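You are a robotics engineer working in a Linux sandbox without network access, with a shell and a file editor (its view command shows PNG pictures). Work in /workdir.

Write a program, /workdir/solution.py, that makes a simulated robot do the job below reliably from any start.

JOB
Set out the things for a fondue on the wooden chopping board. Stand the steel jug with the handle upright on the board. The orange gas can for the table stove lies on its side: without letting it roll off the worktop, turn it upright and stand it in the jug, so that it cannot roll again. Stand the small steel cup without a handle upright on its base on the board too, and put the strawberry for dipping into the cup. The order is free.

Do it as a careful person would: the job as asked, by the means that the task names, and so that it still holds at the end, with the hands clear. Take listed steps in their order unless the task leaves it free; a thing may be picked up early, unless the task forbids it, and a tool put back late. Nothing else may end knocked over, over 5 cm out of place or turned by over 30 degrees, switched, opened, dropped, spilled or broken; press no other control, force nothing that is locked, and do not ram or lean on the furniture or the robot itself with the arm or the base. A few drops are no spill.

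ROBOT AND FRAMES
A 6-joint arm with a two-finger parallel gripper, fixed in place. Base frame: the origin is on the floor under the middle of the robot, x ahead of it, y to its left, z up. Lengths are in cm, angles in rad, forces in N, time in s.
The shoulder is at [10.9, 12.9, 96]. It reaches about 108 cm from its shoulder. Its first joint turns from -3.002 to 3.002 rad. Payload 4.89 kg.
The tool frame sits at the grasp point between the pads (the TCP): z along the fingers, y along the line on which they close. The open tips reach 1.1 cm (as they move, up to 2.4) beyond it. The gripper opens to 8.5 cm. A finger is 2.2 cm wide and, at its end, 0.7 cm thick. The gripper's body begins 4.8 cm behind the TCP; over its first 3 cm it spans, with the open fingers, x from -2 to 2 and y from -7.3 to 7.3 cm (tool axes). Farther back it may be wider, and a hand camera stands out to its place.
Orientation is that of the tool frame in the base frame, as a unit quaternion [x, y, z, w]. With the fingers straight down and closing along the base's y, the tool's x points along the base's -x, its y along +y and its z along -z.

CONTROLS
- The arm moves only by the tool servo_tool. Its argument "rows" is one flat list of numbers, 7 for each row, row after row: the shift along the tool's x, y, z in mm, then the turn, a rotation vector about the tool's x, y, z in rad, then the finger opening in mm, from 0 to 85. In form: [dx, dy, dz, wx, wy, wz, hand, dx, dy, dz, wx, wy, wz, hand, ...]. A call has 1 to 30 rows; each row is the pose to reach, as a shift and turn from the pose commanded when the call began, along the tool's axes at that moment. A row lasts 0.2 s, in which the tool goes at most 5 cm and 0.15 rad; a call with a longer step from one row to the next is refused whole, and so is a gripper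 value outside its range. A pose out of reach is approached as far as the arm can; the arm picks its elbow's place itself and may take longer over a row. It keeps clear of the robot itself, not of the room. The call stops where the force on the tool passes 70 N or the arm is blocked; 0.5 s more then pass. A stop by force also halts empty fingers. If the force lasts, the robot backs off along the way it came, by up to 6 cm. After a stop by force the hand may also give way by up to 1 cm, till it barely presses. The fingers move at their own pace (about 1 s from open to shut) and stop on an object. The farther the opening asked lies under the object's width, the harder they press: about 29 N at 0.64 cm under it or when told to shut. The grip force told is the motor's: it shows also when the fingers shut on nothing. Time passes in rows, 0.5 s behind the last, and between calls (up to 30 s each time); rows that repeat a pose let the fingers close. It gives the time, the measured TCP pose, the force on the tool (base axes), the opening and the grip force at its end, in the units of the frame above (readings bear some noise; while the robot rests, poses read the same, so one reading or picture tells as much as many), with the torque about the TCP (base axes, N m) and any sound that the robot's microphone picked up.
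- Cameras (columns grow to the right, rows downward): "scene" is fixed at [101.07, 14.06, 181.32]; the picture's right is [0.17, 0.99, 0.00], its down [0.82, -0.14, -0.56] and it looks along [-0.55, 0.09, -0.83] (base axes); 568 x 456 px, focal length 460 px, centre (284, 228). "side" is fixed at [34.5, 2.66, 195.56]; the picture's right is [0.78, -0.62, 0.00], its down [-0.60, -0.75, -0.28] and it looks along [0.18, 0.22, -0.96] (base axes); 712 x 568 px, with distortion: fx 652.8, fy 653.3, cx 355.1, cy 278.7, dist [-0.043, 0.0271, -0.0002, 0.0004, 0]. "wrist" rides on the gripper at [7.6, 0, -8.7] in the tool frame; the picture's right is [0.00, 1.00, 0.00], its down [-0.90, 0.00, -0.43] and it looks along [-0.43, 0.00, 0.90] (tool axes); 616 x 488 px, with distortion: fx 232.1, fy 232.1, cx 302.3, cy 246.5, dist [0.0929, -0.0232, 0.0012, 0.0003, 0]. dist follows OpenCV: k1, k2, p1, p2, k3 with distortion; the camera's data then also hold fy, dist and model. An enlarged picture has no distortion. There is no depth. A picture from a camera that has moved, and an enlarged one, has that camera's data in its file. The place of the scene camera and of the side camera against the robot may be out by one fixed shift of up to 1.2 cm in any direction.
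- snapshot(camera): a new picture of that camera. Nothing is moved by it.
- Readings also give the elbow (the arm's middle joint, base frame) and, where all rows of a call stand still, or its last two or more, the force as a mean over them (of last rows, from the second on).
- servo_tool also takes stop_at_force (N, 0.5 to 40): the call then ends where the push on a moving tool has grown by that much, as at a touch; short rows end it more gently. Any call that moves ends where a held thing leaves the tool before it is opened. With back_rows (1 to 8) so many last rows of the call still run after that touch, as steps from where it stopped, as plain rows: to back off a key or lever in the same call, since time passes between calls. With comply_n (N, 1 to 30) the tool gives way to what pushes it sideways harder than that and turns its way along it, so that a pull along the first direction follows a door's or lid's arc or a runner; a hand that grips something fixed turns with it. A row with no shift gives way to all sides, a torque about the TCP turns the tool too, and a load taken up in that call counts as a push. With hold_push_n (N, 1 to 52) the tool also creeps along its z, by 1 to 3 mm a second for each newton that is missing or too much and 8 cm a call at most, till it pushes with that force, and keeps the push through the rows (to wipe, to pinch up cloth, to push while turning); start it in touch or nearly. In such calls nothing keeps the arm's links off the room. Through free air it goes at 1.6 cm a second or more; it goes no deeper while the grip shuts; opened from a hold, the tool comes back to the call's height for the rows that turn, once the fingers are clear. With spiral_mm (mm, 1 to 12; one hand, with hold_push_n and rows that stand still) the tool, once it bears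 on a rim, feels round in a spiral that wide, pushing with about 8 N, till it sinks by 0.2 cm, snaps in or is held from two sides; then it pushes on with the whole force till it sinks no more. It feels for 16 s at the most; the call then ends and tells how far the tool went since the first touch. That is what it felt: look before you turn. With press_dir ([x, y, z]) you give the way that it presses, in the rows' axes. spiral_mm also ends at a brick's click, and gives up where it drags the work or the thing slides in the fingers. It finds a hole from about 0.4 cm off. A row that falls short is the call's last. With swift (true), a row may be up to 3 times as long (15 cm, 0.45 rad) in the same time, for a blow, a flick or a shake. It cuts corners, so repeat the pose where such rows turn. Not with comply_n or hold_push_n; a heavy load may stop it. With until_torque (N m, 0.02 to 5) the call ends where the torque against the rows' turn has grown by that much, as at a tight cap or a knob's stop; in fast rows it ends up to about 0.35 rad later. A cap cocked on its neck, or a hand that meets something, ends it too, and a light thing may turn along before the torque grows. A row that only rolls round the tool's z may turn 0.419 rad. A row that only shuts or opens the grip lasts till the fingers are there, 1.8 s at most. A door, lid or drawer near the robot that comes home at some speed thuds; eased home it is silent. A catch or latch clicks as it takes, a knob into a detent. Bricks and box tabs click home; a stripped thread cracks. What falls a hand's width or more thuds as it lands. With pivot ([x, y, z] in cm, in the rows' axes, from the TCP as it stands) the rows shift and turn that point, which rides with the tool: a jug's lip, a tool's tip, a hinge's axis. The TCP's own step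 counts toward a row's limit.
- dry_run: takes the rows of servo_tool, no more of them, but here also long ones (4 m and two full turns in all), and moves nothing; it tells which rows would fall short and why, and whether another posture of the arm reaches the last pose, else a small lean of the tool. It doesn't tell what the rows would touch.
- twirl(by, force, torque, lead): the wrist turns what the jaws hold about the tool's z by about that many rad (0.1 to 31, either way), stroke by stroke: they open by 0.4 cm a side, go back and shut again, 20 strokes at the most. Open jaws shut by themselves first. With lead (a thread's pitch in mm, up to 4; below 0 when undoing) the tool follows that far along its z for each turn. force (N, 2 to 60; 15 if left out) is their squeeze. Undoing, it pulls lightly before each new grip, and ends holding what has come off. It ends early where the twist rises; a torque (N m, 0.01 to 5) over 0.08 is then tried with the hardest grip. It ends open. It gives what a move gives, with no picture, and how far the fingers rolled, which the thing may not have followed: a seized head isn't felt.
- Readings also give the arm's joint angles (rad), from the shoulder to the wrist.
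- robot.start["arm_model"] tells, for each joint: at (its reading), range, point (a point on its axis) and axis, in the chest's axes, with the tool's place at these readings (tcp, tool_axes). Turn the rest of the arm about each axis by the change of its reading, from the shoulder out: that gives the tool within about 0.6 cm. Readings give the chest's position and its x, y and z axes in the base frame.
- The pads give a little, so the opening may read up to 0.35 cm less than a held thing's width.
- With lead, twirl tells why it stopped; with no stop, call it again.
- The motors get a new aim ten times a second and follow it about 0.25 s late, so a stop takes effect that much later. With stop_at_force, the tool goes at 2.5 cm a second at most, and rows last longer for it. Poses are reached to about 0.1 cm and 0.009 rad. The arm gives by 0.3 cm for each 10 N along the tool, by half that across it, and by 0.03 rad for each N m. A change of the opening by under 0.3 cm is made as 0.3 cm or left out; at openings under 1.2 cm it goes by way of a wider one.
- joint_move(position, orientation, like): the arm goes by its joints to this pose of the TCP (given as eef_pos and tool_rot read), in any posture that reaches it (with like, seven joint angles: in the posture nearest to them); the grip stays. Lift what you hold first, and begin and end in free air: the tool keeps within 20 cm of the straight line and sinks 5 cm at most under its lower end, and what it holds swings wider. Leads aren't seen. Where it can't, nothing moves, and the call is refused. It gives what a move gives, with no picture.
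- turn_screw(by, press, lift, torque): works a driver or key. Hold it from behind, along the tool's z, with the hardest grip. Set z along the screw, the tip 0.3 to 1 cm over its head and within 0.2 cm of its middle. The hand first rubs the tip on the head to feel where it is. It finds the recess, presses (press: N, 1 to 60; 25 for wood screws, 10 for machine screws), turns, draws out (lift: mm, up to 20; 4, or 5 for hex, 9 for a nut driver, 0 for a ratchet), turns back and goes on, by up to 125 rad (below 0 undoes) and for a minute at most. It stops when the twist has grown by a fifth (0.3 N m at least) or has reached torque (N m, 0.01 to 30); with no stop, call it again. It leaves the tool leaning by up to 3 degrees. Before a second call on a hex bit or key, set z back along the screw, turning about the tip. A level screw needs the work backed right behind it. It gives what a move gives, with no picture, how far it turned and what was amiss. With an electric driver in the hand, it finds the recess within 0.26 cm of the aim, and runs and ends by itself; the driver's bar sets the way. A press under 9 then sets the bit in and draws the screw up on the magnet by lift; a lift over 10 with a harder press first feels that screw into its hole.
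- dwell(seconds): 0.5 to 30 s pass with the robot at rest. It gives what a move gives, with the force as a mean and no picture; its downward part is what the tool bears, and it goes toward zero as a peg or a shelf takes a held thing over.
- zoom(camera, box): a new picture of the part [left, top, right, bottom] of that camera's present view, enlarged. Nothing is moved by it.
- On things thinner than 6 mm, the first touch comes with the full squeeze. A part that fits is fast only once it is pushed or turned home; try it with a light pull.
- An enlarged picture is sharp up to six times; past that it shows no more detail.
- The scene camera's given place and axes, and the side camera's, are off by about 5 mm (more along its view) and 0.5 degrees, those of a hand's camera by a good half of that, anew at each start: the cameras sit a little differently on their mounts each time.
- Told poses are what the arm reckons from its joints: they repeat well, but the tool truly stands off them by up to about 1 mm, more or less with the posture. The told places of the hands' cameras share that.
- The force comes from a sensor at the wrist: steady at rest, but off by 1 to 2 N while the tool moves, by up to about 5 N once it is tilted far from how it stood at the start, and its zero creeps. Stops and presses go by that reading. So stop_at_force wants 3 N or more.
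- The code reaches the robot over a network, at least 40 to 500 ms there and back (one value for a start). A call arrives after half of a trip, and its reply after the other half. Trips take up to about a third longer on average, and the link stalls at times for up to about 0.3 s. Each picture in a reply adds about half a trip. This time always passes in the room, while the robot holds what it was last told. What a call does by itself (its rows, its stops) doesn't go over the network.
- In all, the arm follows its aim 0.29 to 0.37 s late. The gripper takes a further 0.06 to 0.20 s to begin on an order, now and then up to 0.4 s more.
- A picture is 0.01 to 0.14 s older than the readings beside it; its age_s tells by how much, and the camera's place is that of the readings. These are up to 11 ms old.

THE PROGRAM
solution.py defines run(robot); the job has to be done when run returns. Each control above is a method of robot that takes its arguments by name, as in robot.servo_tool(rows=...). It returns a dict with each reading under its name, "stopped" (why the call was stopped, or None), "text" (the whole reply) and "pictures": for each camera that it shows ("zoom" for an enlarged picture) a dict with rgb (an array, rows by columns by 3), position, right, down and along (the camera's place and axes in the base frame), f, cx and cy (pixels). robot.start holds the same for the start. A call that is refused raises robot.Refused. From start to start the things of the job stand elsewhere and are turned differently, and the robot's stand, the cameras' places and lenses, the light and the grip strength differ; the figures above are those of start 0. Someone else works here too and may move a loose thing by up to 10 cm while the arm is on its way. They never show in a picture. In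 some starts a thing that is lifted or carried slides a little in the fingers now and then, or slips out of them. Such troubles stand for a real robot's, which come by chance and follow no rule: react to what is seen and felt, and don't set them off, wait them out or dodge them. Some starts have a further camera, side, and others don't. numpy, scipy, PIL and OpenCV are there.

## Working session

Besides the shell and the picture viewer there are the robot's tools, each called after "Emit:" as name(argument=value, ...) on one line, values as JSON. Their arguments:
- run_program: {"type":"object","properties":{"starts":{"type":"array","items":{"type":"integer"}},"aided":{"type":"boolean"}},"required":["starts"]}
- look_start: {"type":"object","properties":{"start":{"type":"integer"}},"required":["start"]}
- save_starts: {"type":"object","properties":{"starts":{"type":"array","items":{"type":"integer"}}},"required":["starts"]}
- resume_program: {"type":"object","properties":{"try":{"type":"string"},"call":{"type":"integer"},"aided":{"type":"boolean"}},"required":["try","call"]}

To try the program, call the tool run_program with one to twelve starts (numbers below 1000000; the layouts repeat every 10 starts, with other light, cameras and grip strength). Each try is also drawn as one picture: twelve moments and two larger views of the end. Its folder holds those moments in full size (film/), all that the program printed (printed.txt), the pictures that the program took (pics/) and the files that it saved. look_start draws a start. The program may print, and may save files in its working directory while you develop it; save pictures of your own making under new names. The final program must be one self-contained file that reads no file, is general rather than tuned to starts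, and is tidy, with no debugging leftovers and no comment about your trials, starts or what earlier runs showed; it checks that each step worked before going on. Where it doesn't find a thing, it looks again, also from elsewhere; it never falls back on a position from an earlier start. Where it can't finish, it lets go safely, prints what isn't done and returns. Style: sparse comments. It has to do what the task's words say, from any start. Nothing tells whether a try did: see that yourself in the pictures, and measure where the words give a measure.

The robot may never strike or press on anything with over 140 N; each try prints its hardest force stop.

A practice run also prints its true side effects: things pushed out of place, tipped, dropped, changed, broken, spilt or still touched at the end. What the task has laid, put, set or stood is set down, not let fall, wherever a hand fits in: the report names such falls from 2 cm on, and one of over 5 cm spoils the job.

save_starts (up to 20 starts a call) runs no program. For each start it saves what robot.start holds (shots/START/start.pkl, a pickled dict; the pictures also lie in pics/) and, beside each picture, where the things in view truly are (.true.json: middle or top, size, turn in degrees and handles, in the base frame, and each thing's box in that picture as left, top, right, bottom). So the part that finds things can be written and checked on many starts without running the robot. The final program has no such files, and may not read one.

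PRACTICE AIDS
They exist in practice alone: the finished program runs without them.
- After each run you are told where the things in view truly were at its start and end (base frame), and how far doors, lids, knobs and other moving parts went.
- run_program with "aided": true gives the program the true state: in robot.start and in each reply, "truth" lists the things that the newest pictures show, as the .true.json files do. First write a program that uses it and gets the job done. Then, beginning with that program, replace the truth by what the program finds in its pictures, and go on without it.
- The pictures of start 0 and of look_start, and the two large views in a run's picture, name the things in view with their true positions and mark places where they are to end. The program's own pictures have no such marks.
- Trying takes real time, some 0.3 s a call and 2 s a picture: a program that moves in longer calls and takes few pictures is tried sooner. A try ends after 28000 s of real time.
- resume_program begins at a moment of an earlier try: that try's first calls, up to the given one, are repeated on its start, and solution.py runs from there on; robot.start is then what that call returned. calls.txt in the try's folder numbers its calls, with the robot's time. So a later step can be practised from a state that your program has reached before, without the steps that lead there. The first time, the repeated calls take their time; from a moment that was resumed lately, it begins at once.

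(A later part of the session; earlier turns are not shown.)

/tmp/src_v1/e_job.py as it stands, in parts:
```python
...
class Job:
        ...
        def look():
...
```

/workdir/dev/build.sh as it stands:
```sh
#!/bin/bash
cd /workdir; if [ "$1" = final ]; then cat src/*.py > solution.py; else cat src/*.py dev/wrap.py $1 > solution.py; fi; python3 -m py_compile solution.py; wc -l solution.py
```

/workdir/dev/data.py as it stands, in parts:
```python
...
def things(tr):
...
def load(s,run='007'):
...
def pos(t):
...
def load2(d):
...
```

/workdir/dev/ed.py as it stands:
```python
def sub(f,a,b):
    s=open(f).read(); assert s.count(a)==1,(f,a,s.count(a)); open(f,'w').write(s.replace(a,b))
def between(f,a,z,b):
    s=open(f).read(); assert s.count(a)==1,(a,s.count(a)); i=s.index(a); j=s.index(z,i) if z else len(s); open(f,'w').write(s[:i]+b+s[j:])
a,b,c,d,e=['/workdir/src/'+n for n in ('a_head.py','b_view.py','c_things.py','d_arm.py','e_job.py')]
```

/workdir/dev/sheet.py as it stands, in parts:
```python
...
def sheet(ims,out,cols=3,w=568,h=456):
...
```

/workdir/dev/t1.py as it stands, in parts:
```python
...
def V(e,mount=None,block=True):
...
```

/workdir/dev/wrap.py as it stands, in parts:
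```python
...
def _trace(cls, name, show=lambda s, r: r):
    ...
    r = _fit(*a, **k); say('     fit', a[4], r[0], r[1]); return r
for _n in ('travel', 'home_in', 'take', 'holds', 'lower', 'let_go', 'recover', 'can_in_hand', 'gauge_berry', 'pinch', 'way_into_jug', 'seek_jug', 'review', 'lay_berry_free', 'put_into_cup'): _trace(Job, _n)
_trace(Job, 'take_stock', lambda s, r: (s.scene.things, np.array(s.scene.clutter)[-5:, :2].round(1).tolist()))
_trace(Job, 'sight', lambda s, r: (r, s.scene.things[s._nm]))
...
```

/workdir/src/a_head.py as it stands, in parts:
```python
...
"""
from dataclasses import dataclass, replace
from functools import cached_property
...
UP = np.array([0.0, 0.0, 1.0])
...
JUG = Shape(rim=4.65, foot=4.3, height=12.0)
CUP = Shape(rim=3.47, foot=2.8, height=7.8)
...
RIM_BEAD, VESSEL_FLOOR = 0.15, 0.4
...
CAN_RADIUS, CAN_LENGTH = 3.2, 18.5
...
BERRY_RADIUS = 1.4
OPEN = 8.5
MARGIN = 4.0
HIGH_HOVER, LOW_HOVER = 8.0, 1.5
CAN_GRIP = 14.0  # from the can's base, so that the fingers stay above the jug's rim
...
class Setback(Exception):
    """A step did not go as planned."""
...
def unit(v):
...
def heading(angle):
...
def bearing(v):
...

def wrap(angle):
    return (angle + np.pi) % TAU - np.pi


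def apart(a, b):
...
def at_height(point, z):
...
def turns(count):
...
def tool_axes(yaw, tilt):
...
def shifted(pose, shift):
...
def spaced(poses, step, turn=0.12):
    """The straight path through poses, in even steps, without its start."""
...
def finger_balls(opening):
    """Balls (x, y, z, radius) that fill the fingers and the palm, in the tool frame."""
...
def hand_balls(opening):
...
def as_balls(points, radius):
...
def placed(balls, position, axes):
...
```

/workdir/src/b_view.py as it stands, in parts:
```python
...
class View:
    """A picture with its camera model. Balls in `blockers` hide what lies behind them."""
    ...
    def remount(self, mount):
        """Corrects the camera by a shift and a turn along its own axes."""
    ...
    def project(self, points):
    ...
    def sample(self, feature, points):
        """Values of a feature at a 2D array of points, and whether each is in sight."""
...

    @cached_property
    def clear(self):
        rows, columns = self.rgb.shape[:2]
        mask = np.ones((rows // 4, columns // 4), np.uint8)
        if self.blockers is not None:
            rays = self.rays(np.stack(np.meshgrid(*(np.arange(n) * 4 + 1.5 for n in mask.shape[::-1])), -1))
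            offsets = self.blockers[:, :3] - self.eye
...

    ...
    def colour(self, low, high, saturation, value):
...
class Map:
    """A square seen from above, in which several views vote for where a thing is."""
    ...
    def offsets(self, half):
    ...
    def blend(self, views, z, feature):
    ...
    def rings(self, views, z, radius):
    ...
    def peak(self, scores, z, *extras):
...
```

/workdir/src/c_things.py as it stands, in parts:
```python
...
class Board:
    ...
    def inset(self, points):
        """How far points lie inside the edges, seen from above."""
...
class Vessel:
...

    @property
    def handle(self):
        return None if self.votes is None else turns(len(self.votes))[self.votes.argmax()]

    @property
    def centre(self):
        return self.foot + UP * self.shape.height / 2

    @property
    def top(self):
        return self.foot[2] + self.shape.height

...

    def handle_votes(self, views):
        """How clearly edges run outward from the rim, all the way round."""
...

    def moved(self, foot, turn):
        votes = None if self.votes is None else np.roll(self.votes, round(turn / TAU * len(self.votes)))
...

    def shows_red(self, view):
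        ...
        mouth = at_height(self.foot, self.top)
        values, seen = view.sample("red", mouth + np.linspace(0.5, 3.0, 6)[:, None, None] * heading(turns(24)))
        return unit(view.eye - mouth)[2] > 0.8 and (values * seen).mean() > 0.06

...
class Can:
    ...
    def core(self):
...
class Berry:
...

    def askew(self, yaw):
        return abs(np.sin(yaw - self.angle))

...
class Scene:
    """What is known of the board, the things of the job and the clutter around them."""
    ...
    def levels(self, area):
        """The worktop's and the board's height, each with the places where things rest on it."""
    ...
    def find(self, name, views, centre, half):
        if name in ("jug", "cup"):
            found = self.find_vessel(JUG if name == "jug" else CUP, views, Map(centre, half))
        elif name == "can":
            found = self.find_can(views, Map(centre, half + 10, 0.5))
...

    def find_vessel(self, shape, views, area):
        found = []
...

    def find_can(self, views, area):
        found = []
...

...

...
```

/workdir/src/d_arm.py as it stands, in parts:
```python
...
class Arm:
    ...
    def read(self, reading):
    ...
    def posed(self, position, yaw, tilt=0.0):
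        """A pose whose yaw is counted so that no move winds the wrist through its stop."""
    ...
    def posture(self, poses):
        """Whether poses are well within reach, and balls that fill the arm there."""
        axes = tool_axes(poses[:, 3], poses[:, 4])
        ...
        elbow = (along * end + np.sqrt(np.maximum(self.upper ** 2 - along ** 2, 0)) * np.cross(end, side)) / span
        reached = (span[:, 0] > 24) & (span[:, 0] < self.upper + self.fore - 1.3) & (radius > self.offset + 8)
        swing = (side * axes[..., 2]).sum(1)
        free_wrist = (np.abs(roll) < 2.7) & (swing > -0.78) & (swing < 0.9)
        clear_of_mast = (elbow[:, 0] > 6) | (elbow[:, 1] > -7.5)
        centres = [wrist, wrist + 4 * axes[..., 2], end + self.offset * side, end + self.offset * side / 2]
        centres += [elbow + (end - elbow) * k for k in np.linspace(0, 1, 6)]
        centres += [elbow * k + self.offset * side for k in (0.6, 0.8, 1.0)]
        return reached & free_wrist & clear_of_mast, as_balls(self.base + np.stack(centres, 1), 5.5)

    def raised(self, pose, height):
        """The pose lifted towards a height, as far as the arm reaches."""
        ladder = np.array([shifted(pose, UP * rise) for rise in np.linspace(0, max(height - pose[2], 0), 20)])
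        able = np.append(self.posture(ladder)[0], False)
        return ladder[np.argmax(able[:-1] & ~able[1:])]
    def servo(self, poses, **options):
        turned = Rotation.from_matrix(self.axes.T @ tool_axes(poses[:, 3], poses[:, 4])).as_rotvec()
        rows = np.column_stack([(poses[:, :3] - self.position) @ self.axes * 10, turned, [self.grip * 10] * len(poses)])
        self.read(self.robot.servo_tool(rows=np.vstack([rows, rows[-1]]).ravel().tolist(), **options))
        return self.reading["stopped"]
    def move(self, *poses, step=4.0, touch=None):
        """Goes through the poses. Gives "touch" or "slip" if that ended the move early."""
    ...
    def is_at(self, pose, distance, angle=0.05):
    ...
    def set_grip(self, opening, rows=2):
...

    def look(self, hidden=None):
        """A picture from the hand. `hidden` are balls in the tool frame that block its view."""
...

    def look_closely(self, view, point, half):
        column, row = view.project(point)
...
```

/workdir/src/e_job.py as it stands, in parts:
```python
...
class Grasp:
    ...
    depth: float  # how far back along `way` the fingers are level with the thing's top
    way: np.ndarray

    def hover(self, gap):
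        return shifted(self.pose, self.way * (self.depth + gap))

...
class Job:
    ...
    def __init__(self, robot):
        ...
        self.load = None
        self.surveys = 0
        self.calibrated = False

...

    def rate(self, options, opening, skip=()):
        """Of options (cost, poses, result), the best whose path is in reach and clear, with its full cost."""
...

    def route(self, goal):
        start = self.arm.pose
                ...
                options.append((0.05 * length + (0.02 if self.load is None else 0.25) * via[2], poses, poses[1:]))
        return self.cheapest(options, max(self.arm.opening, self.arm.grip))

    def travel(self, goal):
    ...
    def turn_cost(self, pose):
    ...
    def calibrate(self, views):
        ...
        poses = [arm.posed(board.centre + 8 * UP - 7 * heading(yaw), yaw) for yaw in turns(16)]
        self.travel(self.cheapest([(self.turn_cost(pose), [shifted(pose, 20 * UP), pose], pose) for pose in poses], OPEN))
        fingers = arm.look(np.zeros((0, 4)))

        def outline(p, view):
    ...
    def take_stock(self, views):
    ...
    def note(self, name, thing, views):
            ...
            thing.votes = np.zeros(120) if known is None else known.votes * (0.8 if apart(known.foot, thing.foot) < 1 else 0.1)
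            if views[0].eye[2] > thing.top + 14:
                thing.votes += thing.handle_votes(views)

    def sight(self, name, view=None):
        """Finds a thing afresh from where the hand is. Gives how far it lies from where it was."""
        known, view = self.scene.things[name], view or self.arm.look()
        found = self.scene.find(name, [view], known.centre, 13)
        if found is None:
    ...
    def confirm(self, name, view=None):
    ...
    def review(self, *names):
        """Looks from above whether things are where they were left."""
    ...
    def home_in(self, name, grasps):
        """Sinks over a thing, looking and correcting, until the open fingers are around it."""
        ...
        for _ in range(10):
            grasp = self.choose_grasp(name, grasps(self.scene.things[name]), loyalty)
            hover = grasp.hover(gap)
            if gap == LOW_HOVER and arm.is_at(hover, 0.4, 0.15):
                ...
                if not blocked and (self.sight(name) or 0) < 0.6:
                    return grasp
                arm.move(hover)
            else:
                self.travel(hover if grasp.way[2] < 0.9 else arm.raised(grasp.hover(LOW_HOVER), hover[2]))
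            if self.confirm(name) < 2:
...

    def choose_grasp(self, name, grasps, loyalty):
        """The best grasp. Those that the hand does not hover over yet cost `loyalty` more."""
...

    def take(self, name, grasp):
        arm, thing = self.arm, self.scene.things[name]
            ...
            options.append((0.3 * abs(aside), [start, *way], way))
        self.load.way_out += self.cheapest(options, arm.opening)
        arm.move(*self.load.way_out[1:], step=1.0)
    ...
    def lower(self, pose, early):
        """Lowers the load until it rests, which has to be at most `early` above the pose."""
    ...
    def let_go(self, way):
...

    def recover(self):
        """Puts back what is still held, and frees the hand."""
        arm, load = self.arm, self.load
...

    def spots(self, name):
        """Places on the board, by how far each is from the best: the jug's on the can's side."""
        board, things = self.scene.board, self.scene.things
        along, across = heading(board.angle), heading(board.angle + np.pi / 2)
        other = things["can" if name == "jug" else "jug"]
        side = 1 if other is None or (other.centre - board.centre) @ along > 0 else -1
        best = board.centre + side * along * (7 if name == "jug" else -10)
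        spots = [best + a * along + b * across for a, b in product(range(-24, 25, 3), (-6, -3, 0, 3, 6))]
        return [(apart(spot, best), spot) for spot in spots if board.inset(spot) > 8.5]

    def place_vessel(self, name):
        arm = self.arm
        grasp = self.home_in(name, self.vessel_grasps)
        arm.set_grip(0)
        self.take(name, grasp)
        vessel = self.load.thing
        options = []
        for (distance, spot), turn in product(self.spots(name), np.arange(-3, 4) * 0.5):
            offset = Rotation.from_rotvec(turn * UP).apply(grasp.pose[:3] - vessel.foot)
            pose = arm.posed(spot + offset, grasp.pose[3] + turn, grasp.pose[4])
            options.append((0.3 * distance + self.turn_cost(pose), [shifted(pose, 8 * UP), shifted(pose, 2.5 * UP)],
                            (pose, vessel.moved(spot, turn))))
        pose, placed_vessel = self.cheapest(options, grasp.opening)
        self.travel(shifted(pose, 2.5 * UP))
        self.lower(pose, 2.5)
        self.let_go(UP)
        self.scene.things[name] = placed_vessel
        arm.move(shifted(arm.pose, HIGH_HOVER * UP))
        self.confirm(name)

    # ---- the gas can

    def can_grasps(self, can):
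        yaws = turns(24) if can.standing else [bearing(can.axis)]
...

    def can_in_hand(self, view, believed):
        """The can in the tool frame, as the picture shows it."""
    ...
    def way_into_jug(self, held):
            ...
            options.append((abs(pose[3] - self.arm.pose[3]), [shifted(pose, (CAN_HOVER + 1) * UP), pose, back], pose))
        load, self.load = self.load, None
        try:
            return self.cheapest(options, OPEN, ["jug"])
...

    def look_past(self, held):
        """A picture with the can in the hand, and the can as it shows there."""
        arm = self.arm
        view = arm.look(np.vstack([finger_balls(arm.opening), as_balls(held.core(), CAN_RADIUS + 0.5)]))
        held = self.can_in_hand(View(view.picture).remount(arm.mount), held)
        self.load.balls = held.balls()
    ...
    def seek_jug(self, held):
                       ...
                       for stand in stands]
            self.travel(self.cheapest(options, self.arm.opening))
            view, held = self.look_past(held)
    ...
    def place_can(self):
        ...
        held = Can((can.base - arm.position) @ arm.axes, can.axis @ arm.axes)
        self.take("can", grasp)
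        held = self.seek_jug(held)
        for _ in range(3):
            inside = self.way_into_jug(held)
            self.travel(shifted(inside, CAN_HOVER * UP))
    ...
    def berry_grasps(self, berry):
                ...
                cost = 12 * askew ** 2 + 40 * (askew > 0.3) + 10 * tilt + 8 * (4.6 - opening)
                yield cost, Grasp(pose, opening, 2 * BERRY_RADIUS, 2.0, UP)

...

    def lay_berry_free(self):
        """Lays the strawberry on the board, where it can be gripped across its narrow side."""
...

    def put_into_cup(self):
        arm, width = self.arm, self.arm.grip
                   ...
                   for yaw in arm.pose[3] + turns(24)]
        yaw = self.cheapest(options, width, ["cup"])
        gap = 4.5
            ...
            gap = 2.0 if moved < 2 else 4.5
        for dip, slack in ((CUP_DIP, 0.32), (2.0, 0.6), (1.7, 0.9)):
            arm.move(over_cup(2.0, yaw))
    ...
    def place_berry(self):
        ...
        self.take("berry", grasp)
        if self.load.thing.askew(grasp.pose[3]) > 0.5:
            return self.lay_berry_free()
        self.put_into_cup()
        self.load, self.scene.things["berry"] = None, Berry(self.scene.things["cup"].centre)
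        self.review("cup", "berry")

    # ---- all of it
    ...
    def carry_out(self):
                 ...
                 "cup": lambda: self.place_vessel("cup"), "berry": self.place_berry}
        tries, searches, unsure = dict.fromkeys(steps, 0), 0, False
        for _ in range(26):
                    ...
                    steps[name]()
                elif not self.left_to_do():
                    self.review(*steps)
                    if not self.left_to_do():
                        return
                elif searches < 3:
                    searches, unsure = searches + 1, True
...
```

View /workdir/v/a.png

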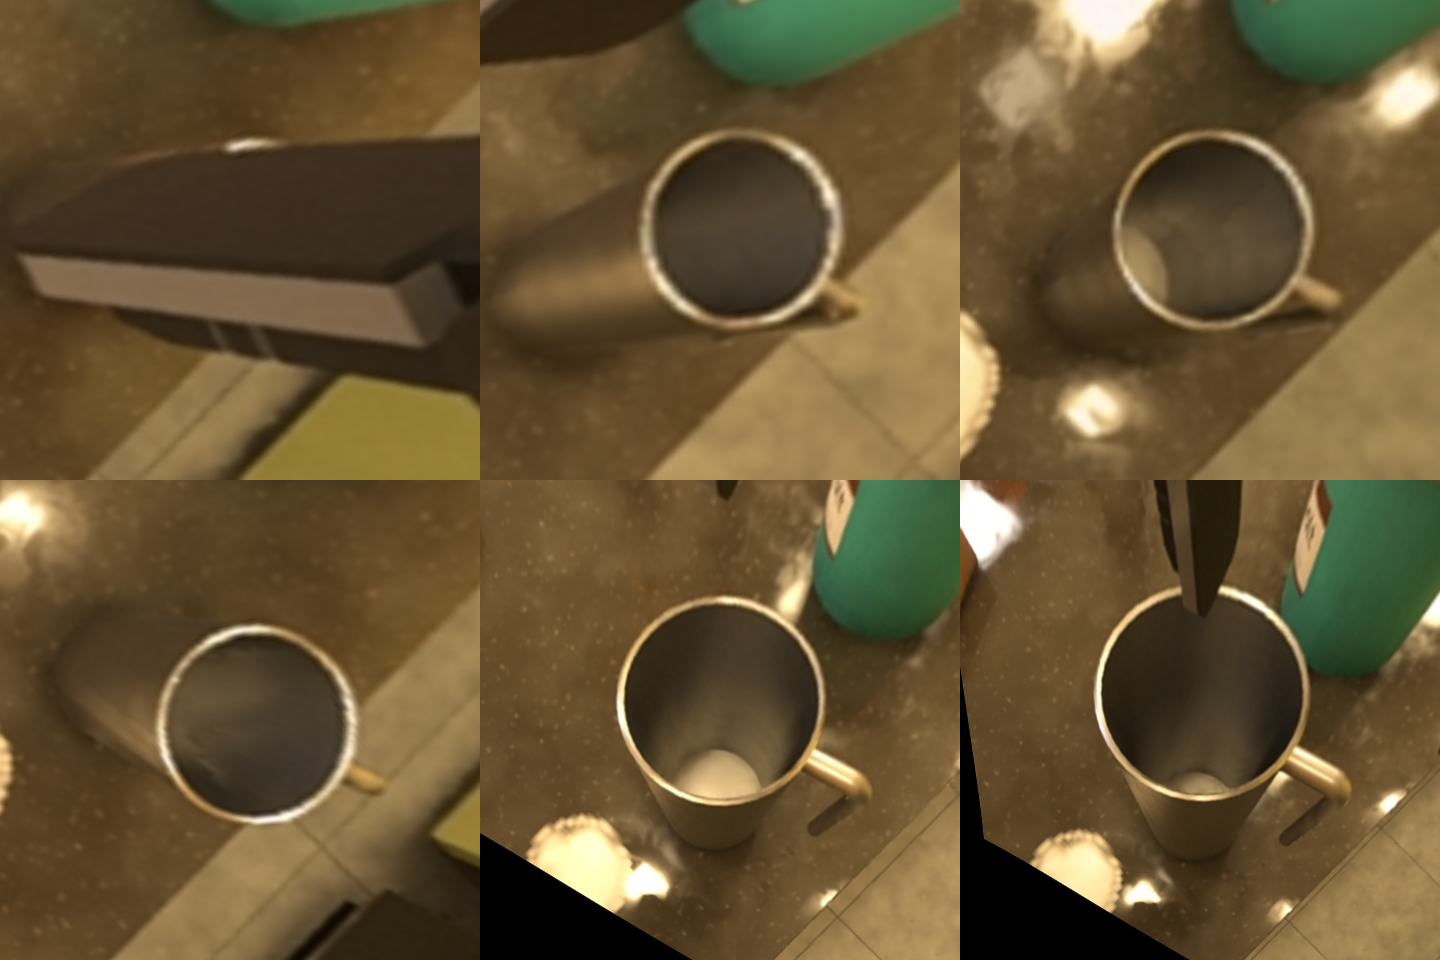

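```bash
cd /workdir; cp -r src src_bak_018; cat > dev/e30.py <<'E'
exec(open('dev/ed.py').read())
# --- handle votes by closeness
between(c,'    def handle_votes(self, views):','    def moved(self, foot, turn):','''    def handle_votes(self, view):
        """How clearly edges run outward from the rim, all the way round. Near views count more."""
        area = Map(self.foot, 9, 0.125)
        edges, d = area.blend([view], self.top - 1.6, "edges"), area.offsets(9)
        votes = []
        for angle in turns(120):
            local = d * np.exp(-1j * angle)
            bar = (np.abs(local.real - 6.5) < 1.3) & (np.abs(local.imag) < 0.7)
            votes.append(-(edges[bar] * np.exp(-2j * angle)).real.mean())
        return np.array(votes) * min(20 / np.linalg.norm(view.eye - at_height(self.foot, self.top)), 1) ** 3

''')
sub(e,'''            if views[0].eye[2] > thing.top + 14:
                thing.votes += thing.handle_votes(views)
''','''            thing.votes += sum(thing.handle_votes(view) for view in views if view.eye[2] > thing.top + 9)
''')
# --- dim red in the cup
sub(b,'''    @cached_property
    def green(self):''','''    @cached_property
    def dim_red(self):
        return self.colour(-20, 14, 0.55, 0.06)

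    @cached_property
    def green(self):''')
sub(c,'view.sample("red", mouth +','view.sample("dim_red", mouth +')
# --- continuous reach
sub(d,'''"""Whether poses are well within reach, and balls that fill the arm there."""''','''"""How much reach is to spare at each pose, in cm, and balls that fill the arm there."""''')
between(d,'        reached = (span[:, 0] > 24)','        centres = [wrist,','''        swing = (side * axes[..., 2]).sum(1)
        stretch = span[:, 0] - 24, self.upper + self.fore - 0.8 - span[:, 0], radius - self.offset - 8
        wrist_stops = 20 * (2.75 - np.abs(roll)), 25 * (swing + 0.8), 25 * (0.92 - swing)
        mast = np.maximum(elbow[:, 0] - 6, elbow[:, 1] + 8)
''')
sub(d,'return reached & free_wrist & clear_of_mast, as_balls','return np.min([*stretch, *wrist_stops, mast], 0), as_balls')
sub(d,'able = np.append(self.posture(ladder)[0], False)','able = np.append(self.posture(ladder)[0] > 0.5, False)')
E
python3 dev/e30.py
cat > dev/h2.py <<'E'
exec(open('dev/t1.py').read())
import re
for r in sorted(glob.glob('runs/01[2-8]_start*')):
    if not os.path.exists(r+'/log.pkl'): continue
    try: L,T=load2(os.path.basename(r))
    except Exception as ex: print(r,'skip',ex); continue
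    if 'steel jug' not in T or 'mount' not in L[0]: continue
    votes=np.zeros(120); out=[]; reds=[]
    for i,e_ in enumerate(L):
        t=things(e_['truth'])
        if e_['pic']['rgb'].shape[1]!=616: continue
        v=V(e_,e_['mount'])
        if i<11 and 'steel jug' in t and 'centre' in t['steel jug'] and not e_['load']:
            j=Vessel(JUG,pos(t['steel jug'])-6*UP)
            if v.eye[2]>j.top+9:
                votes=votes*(0.8 if i>7 else 1)+j.handle_votes(v)
                if i>=6: out.append(int(np.degrees(wrap(turns(120)[votes.argmax()]-np.radians(t['steel jug']['yaw'])))))
        cups=[k for k in t if 'cup' in k and 'centre' in t[k]]; bs=[k for k in t if 'berry' in k and 'centre' in t[k]]
        if cups and not e_['load']:
            cp=Vessel(CUP,pos(t[cups[0]])-3.9*UP); mouth=at_height(cp.foot,cp.top)
            if unit(v.eye-mouth)[2]>0.8:
                pts=mouth + np.linspace(0.5, 3.0, 6)[:, None, None] * heading(turns(24))
                s=[(lambda a,b:(a*b).mean())(*v.sample(f,pts)) for f in('red','dim_red')]
                inn=bool(bs) and apart(pos(t[bs[0]]),cp.foot)<3
                if inn or s[1]>0.005: reds.append((i,inn,round(float(s[0]),2),round(float(s[1]),2)))
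    print(r,out,reds[:8])
E
timeout 550 python3 dev/h2.py
```

```text
runs/012_start1 [-5, -5, -5, -5, -2] []
runs/012_start2 [0, 0, 0, 0, 0] []
runs/012_start4 [0, 0, 0, 0] []
runs/012_start6 [2, 2, 2, 158] []
runs/012_start7 [0, 0, 0, 0, 0] []
runs/012_start8 [0, 0, 0, 0] []
runs/012_start9 [-165, -165, -165, -142] []
runs/013_start20 [0, 0, 0] [(65, np.True_, 0.28, 0.28), (66, np.True_, 0.14, 0.14), (67, np.True_, 0.09, 0.09), (68, np.True_, 0.0, 0.0), (69, np.True_, 0.0, 0.0), (70, np.True_, 0.0, 0.0), (72, np.True_, 0.31, 0.31), (73, np.True_, 0.08, 0.08)]
runs/013_start22 [-1, -1, -1] [(57, np.True_, 0.2, 0.2), (58, np.True_, 0.07, 0.09), (59, np.True_, 0.01, 0.01), (61, np.True_, 0.0, 0.0), (62, np.True_, 0.0, 0.0), (64, np.True_, 0.36, 0.36), (65, np.True_, 0.28, 0.28), (66, np.True_, 0.07, 0.07)]
runs/016_start22 [-1, -1, -1, -1, -1] [(46, np.True_, 0.21, 0.21), (47, np.True_, 0.12, 0.12), (48, np.True_, 0.16, 0.16), (49, np.True_, 0.07, 0.08), (50, np.True_, 0.02, 0.02), (52, np.True_, 0.0, 0.0), (53, np.True_, 0.0, 0.0), (54, np.True_, 0.12, 0.12)]
runs/016_start27 [0, 3, 3] []
runs/017_start22 [-1, -1, 0, 0] [(37, np.True_, 0.27, 0.27), (38, np.True_, 0.21, 0.21)]
runs/017_start26 [0, 2, 2] []
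runs/017_start27 [0, 3, 3] []
runs/017_start28 [-2, 0, 2, 2] [(61, np.True_, 0.29, 0.29), (72, np.True_, 0.16, 0.16), (73, np.True_, 0.02, 0.02), (77, np.True_, 0.0, 0.0), (81, np.True_, 0.12, 0.12), (87, np.True_, 0.07, 0.08), (88, np.True_, 0.16, 0.16)]
runs/018_start26 [0, 0, 0] [(36, np.True_, 0.2, 0.2), (37, np.True_, 0.05, 0.09), (38, np.True_, 0.18, 0.18), (39, np.True_, 0.06, 0.06), (42, np.True_, 0.0, 0.0), (43, np.True_, 0.0, 0.0), (44, np.True_, 0.02, 0.07), (45, np.True_, 0.09, 0.09)]
runs/018_start27 [0, 0, 0] [(51, np.True_, 0.09, 0.1), (52, np.True_, 0.27, 0.27)]
runs/018_start28 [-2, 0, 0] [(34, np.True_, 0.22, 0.22), (35, np.True_, 0.21, 0.21)]
runs/018_start29 [-145, 2, 2, 2] [(75, np.True_, 0.22, 0.22), (76, np.True_, 0.12, 0.12), (77, np.True_, 0.04, 0.04), (81, np.True_, 0.0, 0.0), (82, np.True_, 0.18, 0.18), (83, np.True_, 0.13, 0.13), (86, np.True_, 0.0, 0.0), (87, np.True_, 0.0, 0.0)]
```

```bash
cd /workdir; cat > dev/h1.py <<'E'
exec(open('dev/t1.py').read())
ims=[]
for r,ids in (('012_start9',[4,8,9,10]),('012_start6',[7,8,9,10])):
  L,T=load2(r)
  for i in ids:
    t=things(L[i]['truth']).get('steel jug',T['steel jug'])
    j=Vessel(JUG,pos(t)-6*UP)
    v=V(L[i],L[i]['mount']); vo=j.handle_votes(v); k=np.argsort(-vo)[:4]
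    print(r,i,v.eye,j.foot,t.get('yaw'),[(int(a*3),round(float(vo[a]),2)) for a in k])
    area=Map(j.foot,12,0.05); px=v.project(area.points+UP*(j.top-1.6)).astype(np.float32)
    ims.append(cv2.remap(v.rgb[...,::-1],px,None,cv2.INTER_CUBIC)[::-1].copy())
sheet(ims,'v/a.png',4,360,360)
E
python3 dev/h1.py
```

```text
012_start9 4 [ 64.25   5.27 141.48] [86.66 16.9  90.5 ] -26.0 [(339, 0.04), (342, 0.04), (336, 0.03), (333, 0.02)]
012_start9 8 [ 48.87  31.96 127.18] [86.66 16.9  90.5 ] -26.0 [(0, -0.0), (3, -0.0), (6, -0.0), (9, -0.0)]
012_start9 9 [ 37.83  42.41 127.16] [86.66 16.9  90.5 ] -26.0 [(0, -0.0), (3, -0.0), (6, -0.0), (9, -0.0)]
012_start9 10 [ 28.47  22.   120.5 ] [86.66 16.9  90.5 ] -26.0 [(339, 0.02), (342, 0.02), (345, 0.02), (354, 0.02)]
012_start6 7 [ 34.35  27.32 109.89] [88.05 27.95 90.5 ] 45.0 [(0, -0.0), (3, -0.0), (6, -0.0), (9, -0.0)]
012_start6 8 [ 52.56  34.2  127.38] [88.05 27.95 90.5 ] 45.0 [(0, -0.0), (3, -0.0), (6, -0.0), (9, -0.0)]
012_start6 9 [ 42.08  44.78 127.33] [88.05 27.95 90.5 ] 45.0 [(174, 0.02), (177, 0.02), (171, 0.01), (180, 0.01)]
012_start6 10 [ 32.13  24.74 120.62] [88.05 27.95 90.5 ] 45.0 [(207, 0.02), (204, 0.02), (210, 0.02), (201, 0.01)]
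```

```bash
cd /workdir; cat > dev/e31.py <<'E'
exec(open('dev/ed.py').read())
sub(c,'(values * seen).mean() > 0.06','(values * seen).mean() > 0.03')
# things that can be laid elsewhere
sub(c,'''    @property
    def standing(self):
        return self.axis[2] > 0.7
''','''    @property
    def foot(self):
        return self.base if self.standing else self.centre - CAN_RADIUS * UP

    @property
    def standing(self):
        return self.axis[2] > 0.7

    def moved(self, foot, turn):
        return Can(foot + turned(self.base - self.foot, turn), turned(self.axis, turn))
''')
sub(c,'''    def askew(self, yaw):''','''    @property
    def foot(self):
        return self.centre - BERRY_RADIUS * UP

    def moved(self, foot, turn):
        return Berry(foot + BERRY_RADIUS * UP, self.angle + turn)

    def askew(self, yaw):''')
sub(a,'''def wrap(angle):''','''def turned(v, angle):
    return Rotation.from_rotvec(angle * UP).apply(v)


def wrap(angle):''')
sub(d,'''        turned = Rotation.from_matrix(self.axes.T @ tool_axes(poses[:, 3], poses[:, 4])).as_rotvec()
        rows = np.column_stack([(poses[:, :3] - self.position) @ self.axes * 10, turned, [self.grip * 10] * len(poses)])
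''','''        shifts = (poses[:, :3] - self.position) @ self.axes * 10
        twists = Rotation.from_matrix(self.axes.T @ tool_axes(poses[:, 3], poses[:, 4])).as_rotvec()
        rows = np.column_stack([shifts, twists, [self.grip * 10] * len(poses)])
''')
sub(a,'from dataclasses import dataclass, replace','from dataclasses import dataclass')
sub(e,'''        self.surveys = 0
''','''        self.blocked = []  # grasp poses on the way to which the fingers met something
        self.surveys = 0
''')
between(e,'    def rate(self, options, opening, skip=()):','    def route(self, goal):','''    def loaded_hand(self):
        hand = hand_balls(max(self.arm.opening, self.arm.grip))
        return hand if self.load is None else np.vstack([hand, self.load.balls])

    def rate(self, options, hand, skip=(), spare=0.35):
        """Of options (cost, poses, result), the best whose path is in reach and clear, with its full cost."""
        lowest, choice = np.inf, None
        for cost, poses, result in sorted(options, key=lambda option: option[0]):
            if cost >= lowest:
                break
            path = np.vstack([poses[0], spaced(poses, 2.0, 0.2)])
            reach, links = self.arm.posture(path)
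            if reach.min() < min(spare, reach[0] - 0.2 if self.arm.is_at(path[0], 0.5) else spare):
                continue
            balls = placed(hand, path[:, :3], tool_axes(path[:, 3], path[:, 4]))
            gaps = self.scene.gaps(np.concatenate([balls, links], 1), skip)
            cost += 3 * (np.maximum(1 - gaps / MARGIN, 0) ** 2).sum() + 20 * max(0.6 - gaps[1:].min(), 0)
            cost += 8 * max(spare + 0.5 - reach[1:].min(), 0)
            if cost < lowest and gaps[1:].min() > min(0.1, gaps[0] - 0.1):
                lowest, choice = cost, result
        return lowest, choice

    def cheapest(self, options, hand=None, skip=(), spare=0.35):
        _, choice = self.rate(options, self.loaded_hand() if hand is None else hand, skip, spare)
        if choice is None:
            raise Setback("no clear way for the hand")
        return choice

''')
sub(e,'return self.cheapest(options, max(self.arm.opening, self.arm.grip))','return self.cheapest(options, spare=0.0)')
sub(e,'''        self.travel(self.cheapest([(self.turn_cost(pose), [shifted(pose, 20 * UP), pose], pose) for pose in poses], OPEN))''',
'''        self.travel(self.cheapest([(self.turn_cost(pose), [shifted(pose, 20 * UP), pose], pose) for pose in poses]))''')
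between(e,'    def sight(self, name, view=None):','        found = self.scene.find(name, [view]','''    def sight(self, name, view=None):
        """Finds a thing afresh from where the hand is. Gives how far it lies from where it was."""
        known, view = self.scene.things[name], view or self.arm.look(self.load and self.load.balls)
''')
sub(e,'''                    return grasp
                arm.move(hover)
''','''                    return grasp
                self.blocked += [grasp.pose] if blocked else []
                arm.move(hover)
''')
between(e,'    def choose_grasp(self, name, grasps, loyalty):','    def take(self, name, grasp):','''    def best_grasp(self, name, grasps, loyalty=0):
        """Cost and grasp. Those that the hand does not hover over yet cost `loyalty` more."""
        options = {}
        for cost, grasp in grasps:
            cost += self.turn_cost(grasp.pose) + loyalty * (not self.arm.is_at(grasp.hover(LOW_HOVER), 0.6, 0.3))
            cost += 15 * sum(np.linalg.norm(grasp.pose[:4] - pose[:4]) < 1.5 for pose in self.blocked)
            options.setdefault(grasp.opening, []).append((cost, [grasp.hover(5.0), grasp.pose], grasp))
        rated = [self.rate(group, hand_balls(opening), [name]) for opening, group in options.items()]
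        return min(rated, key=lambda pair: pair[0])

''')
sub(e,'''            grasp = self.choose_grasp(name, grasps(self.scene.things[name]), loyalty)
''','''            _, grasp = self.best_grasp(name, grasps(self.scene.things[name]), loyalty)
            if grasp is None:
                raise Setback(f"no room to grasp the {name}")
''')
sub(e,'self.load.way_out += self.cheapest(options, arm.opening)','self.load.way_out += self.cheapest(options, spare=0.0)')
between(e,'    def spots(self, name):','    # ---- the gas can','''    def place_vessel(self, name):
        grasp = self.home_in(name, self.vessel_grasps)
        self.arm.set_grip(0)
        self.take(name, grasp)
        self.set_on_board()

''')
sub(e,'''    def recover(self):
''','''    def spots(self, name):
        """Places on the board, by how far each is from the best: the jug's on the can's side."""
        board, things = self.scene.board, self.scene.things
        along, across = heading(board.angle), heading(board.angle + np.pi / 2)
        other = things["can" if name == "jug" else "jug"]
        side = 1 if other is None or (other.centre - board.centre) @ along > 0 else -1
        best = board.centre + side * along * (7 if name == "jug" else -10)
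        spots = [best + a * along + b * across for a, b in product(range(-24, 25, 3), (-6, -3, 0, 3, 6))]
        return [(apart(spot, best), spot) for spot in spots if board.inset(spot) > 8.5]

    def set_on_board(self):
        arm, name, thing, grasp = self.arm, self.load.name, self.load.thing, self.load.grasp
        options = []
        for (distance, spot), turn in product(self.spots(name), np.arange(-3, 4) * 0.5):
            pose = arm.posed(spot + turned(grasp.pose[:3] - thing.foot, turn), grasp.pose[3] + turn, grasp.pose[4])
            there = thing.moved(spot, turn)
            cost = 0.3 * distance + self.turn_cost(pose)
            if name == "can":
                cost += self.best_grasp(name, [next(self.turning_grasps(there))])[0]
            options.append((cost, [shifted(pose, 8 * UP), shifted(pose, 2.5 * UP)], (pose, there)))
        pose, there = self.cheapest(options)
        self.travel(shifted(pose, 2.5 * UP))
        if name == "berry":
            arm.move(shifted(pose, 0.15 * UP), step=0.3, touch=3)
        else:
            self.lower(pose, 2.5)
        self.let_go(grasp.way)
        self.scene.things[name] = there
        arm.move(arm.raised(arm.pose, arm.position[2] + HIGH_HOVER))
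        self.confirm(name)

    def recover(self):
''')
between(e,'    def can_grasps(self, can):','    def can_in_hand(self, view, believed):','''    def turning_grasps(self, can):
        """Grasps near the nozzle, leaning so that the hand stays above the can once it is upright."""
        yaws = turns(24) if can.standing else [bearing(can.axis)]
        leans = (0.55, 0.45, 0.65, 0.75, 0.85)
        for yaw, lean, opening, rise in product(yaws, leans, (OPEN, 7.7, 7.2), (0.0, 0.5)):
            tilt = (np.pi / 2 if can.standing else np.arcsin(can.axis[2])) - lean
            pose = self.arm.posed(can.base + CAN_GRIP * can.axis + rise * UP, yaw, tilt)
            way = -tool_axes(yaw, tilt)[:, 2] if can.standing else UP
            cost = 8 * abs(lean - 0.55) + 4 * rise + 8 * (OPEN - opening)
            yield cost, Grasp(pose, opening, 2 * CAN_RADIUS, 5.5, way)

    def can_grasps(self, can):
        """Those for turning it and, as a last resort, those for moving it out of a tight place."""
        yield from self.turning_grasps(can)
        for along, turn, tilt, opening in product((3, 5, 7, 9, 11, 13), (0, np.pi), (0, -0.4, 0.4), (7.7, 7.2)):
            if not can.standing:
                pose = self.arm.posed(can.base + along * can.axis + 0.3 * UP, bearing(can.axis) + turn, tilt)
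                cost = 50 + 2 * abs(along - 8) + 5 * abs(tilt) + 8 * (OPEN - opening)
                yield cost, Grasp(pose, opening, 2 * CAN_RADIUS, 5.5, UP, final=False)

''')
sub(e,'''    way: np.ndarray

''','''    way: np.ndarray
    final: bool = True  # or else only good for laying the thing where it can be gripped better

''')
between(e,'''        load, self.load = self.load, None
        try:''','    def look_past(self, held):','''        return self.cheapest(options, hand_balls(OPEN), ["jug"])

''')
sub(e,'''        view = arm.look(np.vstack([finger_balls(arm.opening), as_balls(held.core(), CAN_RADIUS + 0.5)]))
        held = self.can_in_hand(View(view.picture).remount(arm.mount), held)''','''        view = arm.look(as_balls(held.core(), CAN_RADIUS + 0.5))
        held = self.can_in_hand(arm.unmasked(view), held)''')
sub(e,'fingers = arm.look(np.zeros((0, 4)))','fingers = arm.unmasked(arm.look())')
between(d,'    def look(self, hidden=None):','    def look_closely(','''    def look(self, held=None):
        """A picture from the hand. The fingers block its view, as do `held` balls in the tool frame."""
        balls = finger_balls(self.opening) if held is None else np.vstack([finger_balls(self.opening), held])
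        picture = self.robot.snapshot(camera="wrist")["pictures"]["wrist"]
        return View(picture, placed(balls, self.position, self.axes)).remount(self.mount)

    def unmasked(self, view):
        return View(view.picture).remount(self.mount)

''')
sub(e,'self.travel(self.cheapest(options, self.arm.opening))','self.travel(self.cheapest(options))')
sub(e,'''        self.take("can", grasp)
''','''        self.take("can", grasp)
        if not grasp.final:
            return self.set_on_board()
''')
sub(e,'yield cost, Grasp(pose, opening, 2 * BERRY_RADIUS, 2.0, UP)','yield cost, Grasp(pose, opening, 2 * BERRY_RADIUS, 2.0, UP, final=askew < 0.5)')
between(e,'    def lay_berry_free(self):','    def put_into_cup(self):','')
sub(e,'''        if self.load.thing.askew(grasp.pose[3]) > 0.5:
            return self.lay_berry_free()
''','''        if not grasp.final:
            return self.set_on_board()
''')
between(e,'''        yaw = self.cheapest(options, width, ["cup"])''','        for dip, slack in','''        yaw, gap = self.cheapest(options, skip=["cup"]), 4.5
        for _ in range(7):
            self.travel(over_cup(gap, yaw))
            moved = self.sight("cup")
            if moved is not None and moved < 0.15 and gap < 4.5:
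                break
            gap = min(gap + 5, 16) if moved is None else 2.0 if moved < 2 else 4.5
        else:
            raise Setback("the hand did not get over the cup")
''')
sub(e,'''        self.load, self.scene.things["berry"] = None, Berry(self.scene.things["cup"].centre)
''','''        self.load, self.scene.things["berry"] = None, Berry(self.scene.things["cup"].centre)
        arm.grip = OPEN
''')
sub(e,'''tries, searches, unsure = dict.fromkeys(steps, 0), 0, False''','''tries, searches, reviews, unsure = dict.fromkeys(steps, 0), 0, 0, False''')
sub(e,'''                elif not self.left_to_do():
                    self.review(*steps)
                    if not self.left_to_do():
                        return
                elif searches < 3:''','''                elif not self.left_to_do() and reviews < 2:
                    reviews += 1
                    self.review(*steps)
                    if not self.left_to_do():
                        return
                elif self.left_to_do() and searches < 3:''')
# the known place is always tried as well
between(c,'    def find_vessel(self, shape, views, area):','    def find_can(self, views, area):','''    def find_vessel(self, shape, views, area, known):
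        found = []
        for level, there in self.levels(area):
            scores = area.rings(views, level + shape.height - RIM_BEAD, shape.rim) * there
            peaks = [area.peak(scores, level)]
            if known is not None and abs(known.foot[2] - level) < 1 and apart(peaks[0][1], known.foot) > 1:
                peaks.append(area.peak(np.where(apart(area.points, known.foot) < 1, scores, -1), level))
            for score, foot in peaks:
                grey = 0.0
                if level > self.worktop:
                    foot, grey = fit(lambda p, view: Vessel(shape, p).outline(view.eye, RIM_BEAD),
                                     foot, [0.5, 0.5, 0.1], views, "chill", (0.5, 0.3), 0.15)
                foot, bright = fit(lambda p, view: Vessel(shape, p).outline(view.eye), foot, [0.5, 0.5, 0.1],
                                   views, "shine", (0.3,) if grey > 0.5 else (0.5, 0.3), 0.04)
                support = max(grey, bright)
                if support > 0.3 and score + support > 0.75:
                    found.append((score + support, Vessel(shape, foot)))
        return found

''')
sub(c,'views, Map(centre, half))\n        elif name == "can"','views, Map(centre, half), self.things[name])\n        elif name == "can"')
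sub('/workdir/dev/wrap.py',"'lay_berry_free', ","'set_on_board', ")
sub('/workdir/dev/wrap.py',"_trace(Job, 'take_stock',","_trace(Job, 'best_grasp', lambda s, r: r) if 0 else None\n_trace(Job, 'take_stock',")
E
python3 dev/e31.py && dev/build.sh && python3 -c "import solution" ; rm -f log.txt; grep -n "cheapest(\|rate(" src/e_job.py
cat > dev/h3.py <<'E'
exec(open('dev/t1.py').read())
import pickle
L,T=load2('018_start29')
class R: start=pickle.load(open('shots/9/start.pkl','rb')) if os.path.exists('shots/9/start.pkl') else None
job=Job(R)
sc=job.scene=Scene(Board(np.array([40.59,34.7,93.17]),2.76))
mount=L[9]['mount']
views=[V(L[i],mount) for i in range(1,7)]
job.take_stock(views)
print(sc.things, np.array(sc.clutter)[-6:])
sc.things['jug']=Vessel(JUG,np.array([47.,32,93.17]),np.zeros(120))
can=sc.things['can']=Can(np.array([48.7,68.65,93.7]),unit([0.78,-0.63,0]))
t=time.time(); print(job.best_grasp('can',job.can_grasps(can)),time.time()-t)
print(job.best_grasp('can',job.turning_grasps(can)))
# cup with the berry in hand
e_=L[54]; tr=things(e_['truth']); print({k:pos(v) for k,v in tr.items() if 'centre' in v})
cupk=[k for k in tr if 'cup' in k][0]
sc.things['cup']=Vessel(CUP,pos(tr[cupk])-3.9*UP+[0.2,0.1,0])
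bl=np.vstack([finger_balls(e_['open']),[[0,0,1.8,1.4]]])
v=View(e_['pic'],placed(bl,e_['p'],e_['R'])).remount(mount)
_f=fit
def fit(*a,**k):
    r=_f(*a,**k); print('  fit',a[4],r); return r
print(sc.find('cup',[v],sc.things['cup'].centre,13))
E
ls shots | head -30; python3 dev/h3.py
```

```text
1498 solution.py
47:    def rate(self, options, hand, skip=(), spare=0.35):
65:    def cheapest(self, options, hand=None, skip=(), spare=0.35):
66:        _, choice = self.rate(options, self.loaded_hand() if hand is None else hand, skip, spare)
83:        return self.cheapest(options, spare=0.0)
125:        self.calibrate(views)
128:    def calibrate(self, views):
131:        self.travel(self.cheapest([(self.turn_cost(pose), [shifted(pose, 20 * UP), pose], pose) for pose in poses]))
245:        rated = [self.rate(group, hand_balls(opening), [name]) for opening, group in options.items()]
260:        self.load.way_out += self.cheapest(options, spare=0.0)
310:        pose, there = self.cheapest(options)
418:        return self.cheapest(options, hand_balls(OPEN), ["jug"])
437:            self.travel(self.cheapest(options))
514:        yaw, gap = self.cheapest(options, skip=["cup"]), 4.5
0
1
10
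11
12
13
14
15
16
17
18
19
2
3
4
5
6
7
8
9
{'jug': Vessel(shape=Shape(rim=4.65, foot=4.3, height=12.0), foot=array([86.46, 17.01, 90.55]), votes=array([-0.09, -0.09, -0.08, -0.08, -0.08, -0.09, -0.09, -0.09, -0.09, -0.08, -0.08, -0.07, -0.07, -0.07, -0.06, -0.05, -0.04, -0.04, -0.05, -0.05, -0.06, -0.06, -0.06, -0.05, -0.05, -0.04, -0.04,
       -0.04, -0.04, -0.04, -0.03, -0.03, -0.02, -0.02, -0.01, -0.01, -0.01, -0.01, -0.01, -0.01, -0.01, -0.01, -0.01, -0.01, -0.01, -0.01, -0.01, -0.01, -0.01, -0.  ,  0.  ,  0.  ,  0.01,  0.01,
        0.02,  0.03,  0.04,  0.03,  0.02,  0.01,  0.  ,  0.01,  0.02,  0.03,  0.04,  0.04,  0.02,  0.02,  0.01,  0.02,  0.03,  0.04,  0.04,  0.03,  0.02,  0.  , -0.01, -0.02, -0.02, -0.03, -0.03,
       -0.03, -0.03, -0.02, -0.02, -0.01, -0.01, -0.  , -0.  , -0.  , -0.01, -0.01, -0.02, -0.02, -0.02, -0.02, -0.02, -0.02, -0.03, -0.04, -0.04, -0.04, -0.04, -0.05, -0.05, -0.06, -0.06, -0.06,
       -0.04, -0.01,  0.01,  0.03,  0.03,  0.  , -0.03, -0.06, -0.08, -0.09, -0.09, -0.09])), 'can': Can(base=array([54.75, 67.02, 93.8 ]), axis=array([ 0.7 , -0.71,  0.01])), 'cup': Vessel(shape=Shape(rim=3.47, foot=2.8, height=7.8), foot=array([67.47,  5.07, 90.59]), votes=None), 'berry': Berry(centre=array([78.46, -6.95, 92.07]), angle=np.float64(0.7366456765686727))} [[ 64.78  73.41  97.41  98.37   9.9 ]
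 [ 99.28  35.41  90.67 102.67   6.3 ]
 [ 77.78  55.41  90.67 108.67   3.3 ]
 [ 77.78  55.41 108.67 113.67   2.2 ]
 [ 88.03  52.91  90.67 105.67   3.3 ]
 [ 88.03  52.91 105.67 110.67   2.2 ]]
(np.float64(88.47647360601805), Grasp(pose=array([51.03, 66.76, 94.  , -0.68,  0.4 ]), opening=7.7, width=6.4, depth=5.5, way=array([0., 0., 1.]), final=False)) 0.09771466255187988
(inf, None)
{'steel jug': array([46.44, 32.37, 99.  ]), 'chopping board': array([40.8, 34.7, 91.7]), 'butane cartridge': array([55.9, 62.8, 93.7]), 'steel cup': array([31.1, 38.2, 96.9]), 'strawberry': array([ 31.2,  38.6, 105.5])}
  fit shine (array([19.8 , 47.05, 90.67]), 0.0)
  fit chill (array([31.12, 38.36, 93.16]), 0.9130434782608695)
  fit shine (array([30.98, 38.27, 93.14]), 0.6956521739130435)
Vessel(shape=Shape(rim=3.47, foot=2.8, height=7.8), foot=array([30.98, 38.27, 93.14]), votes=None)
```

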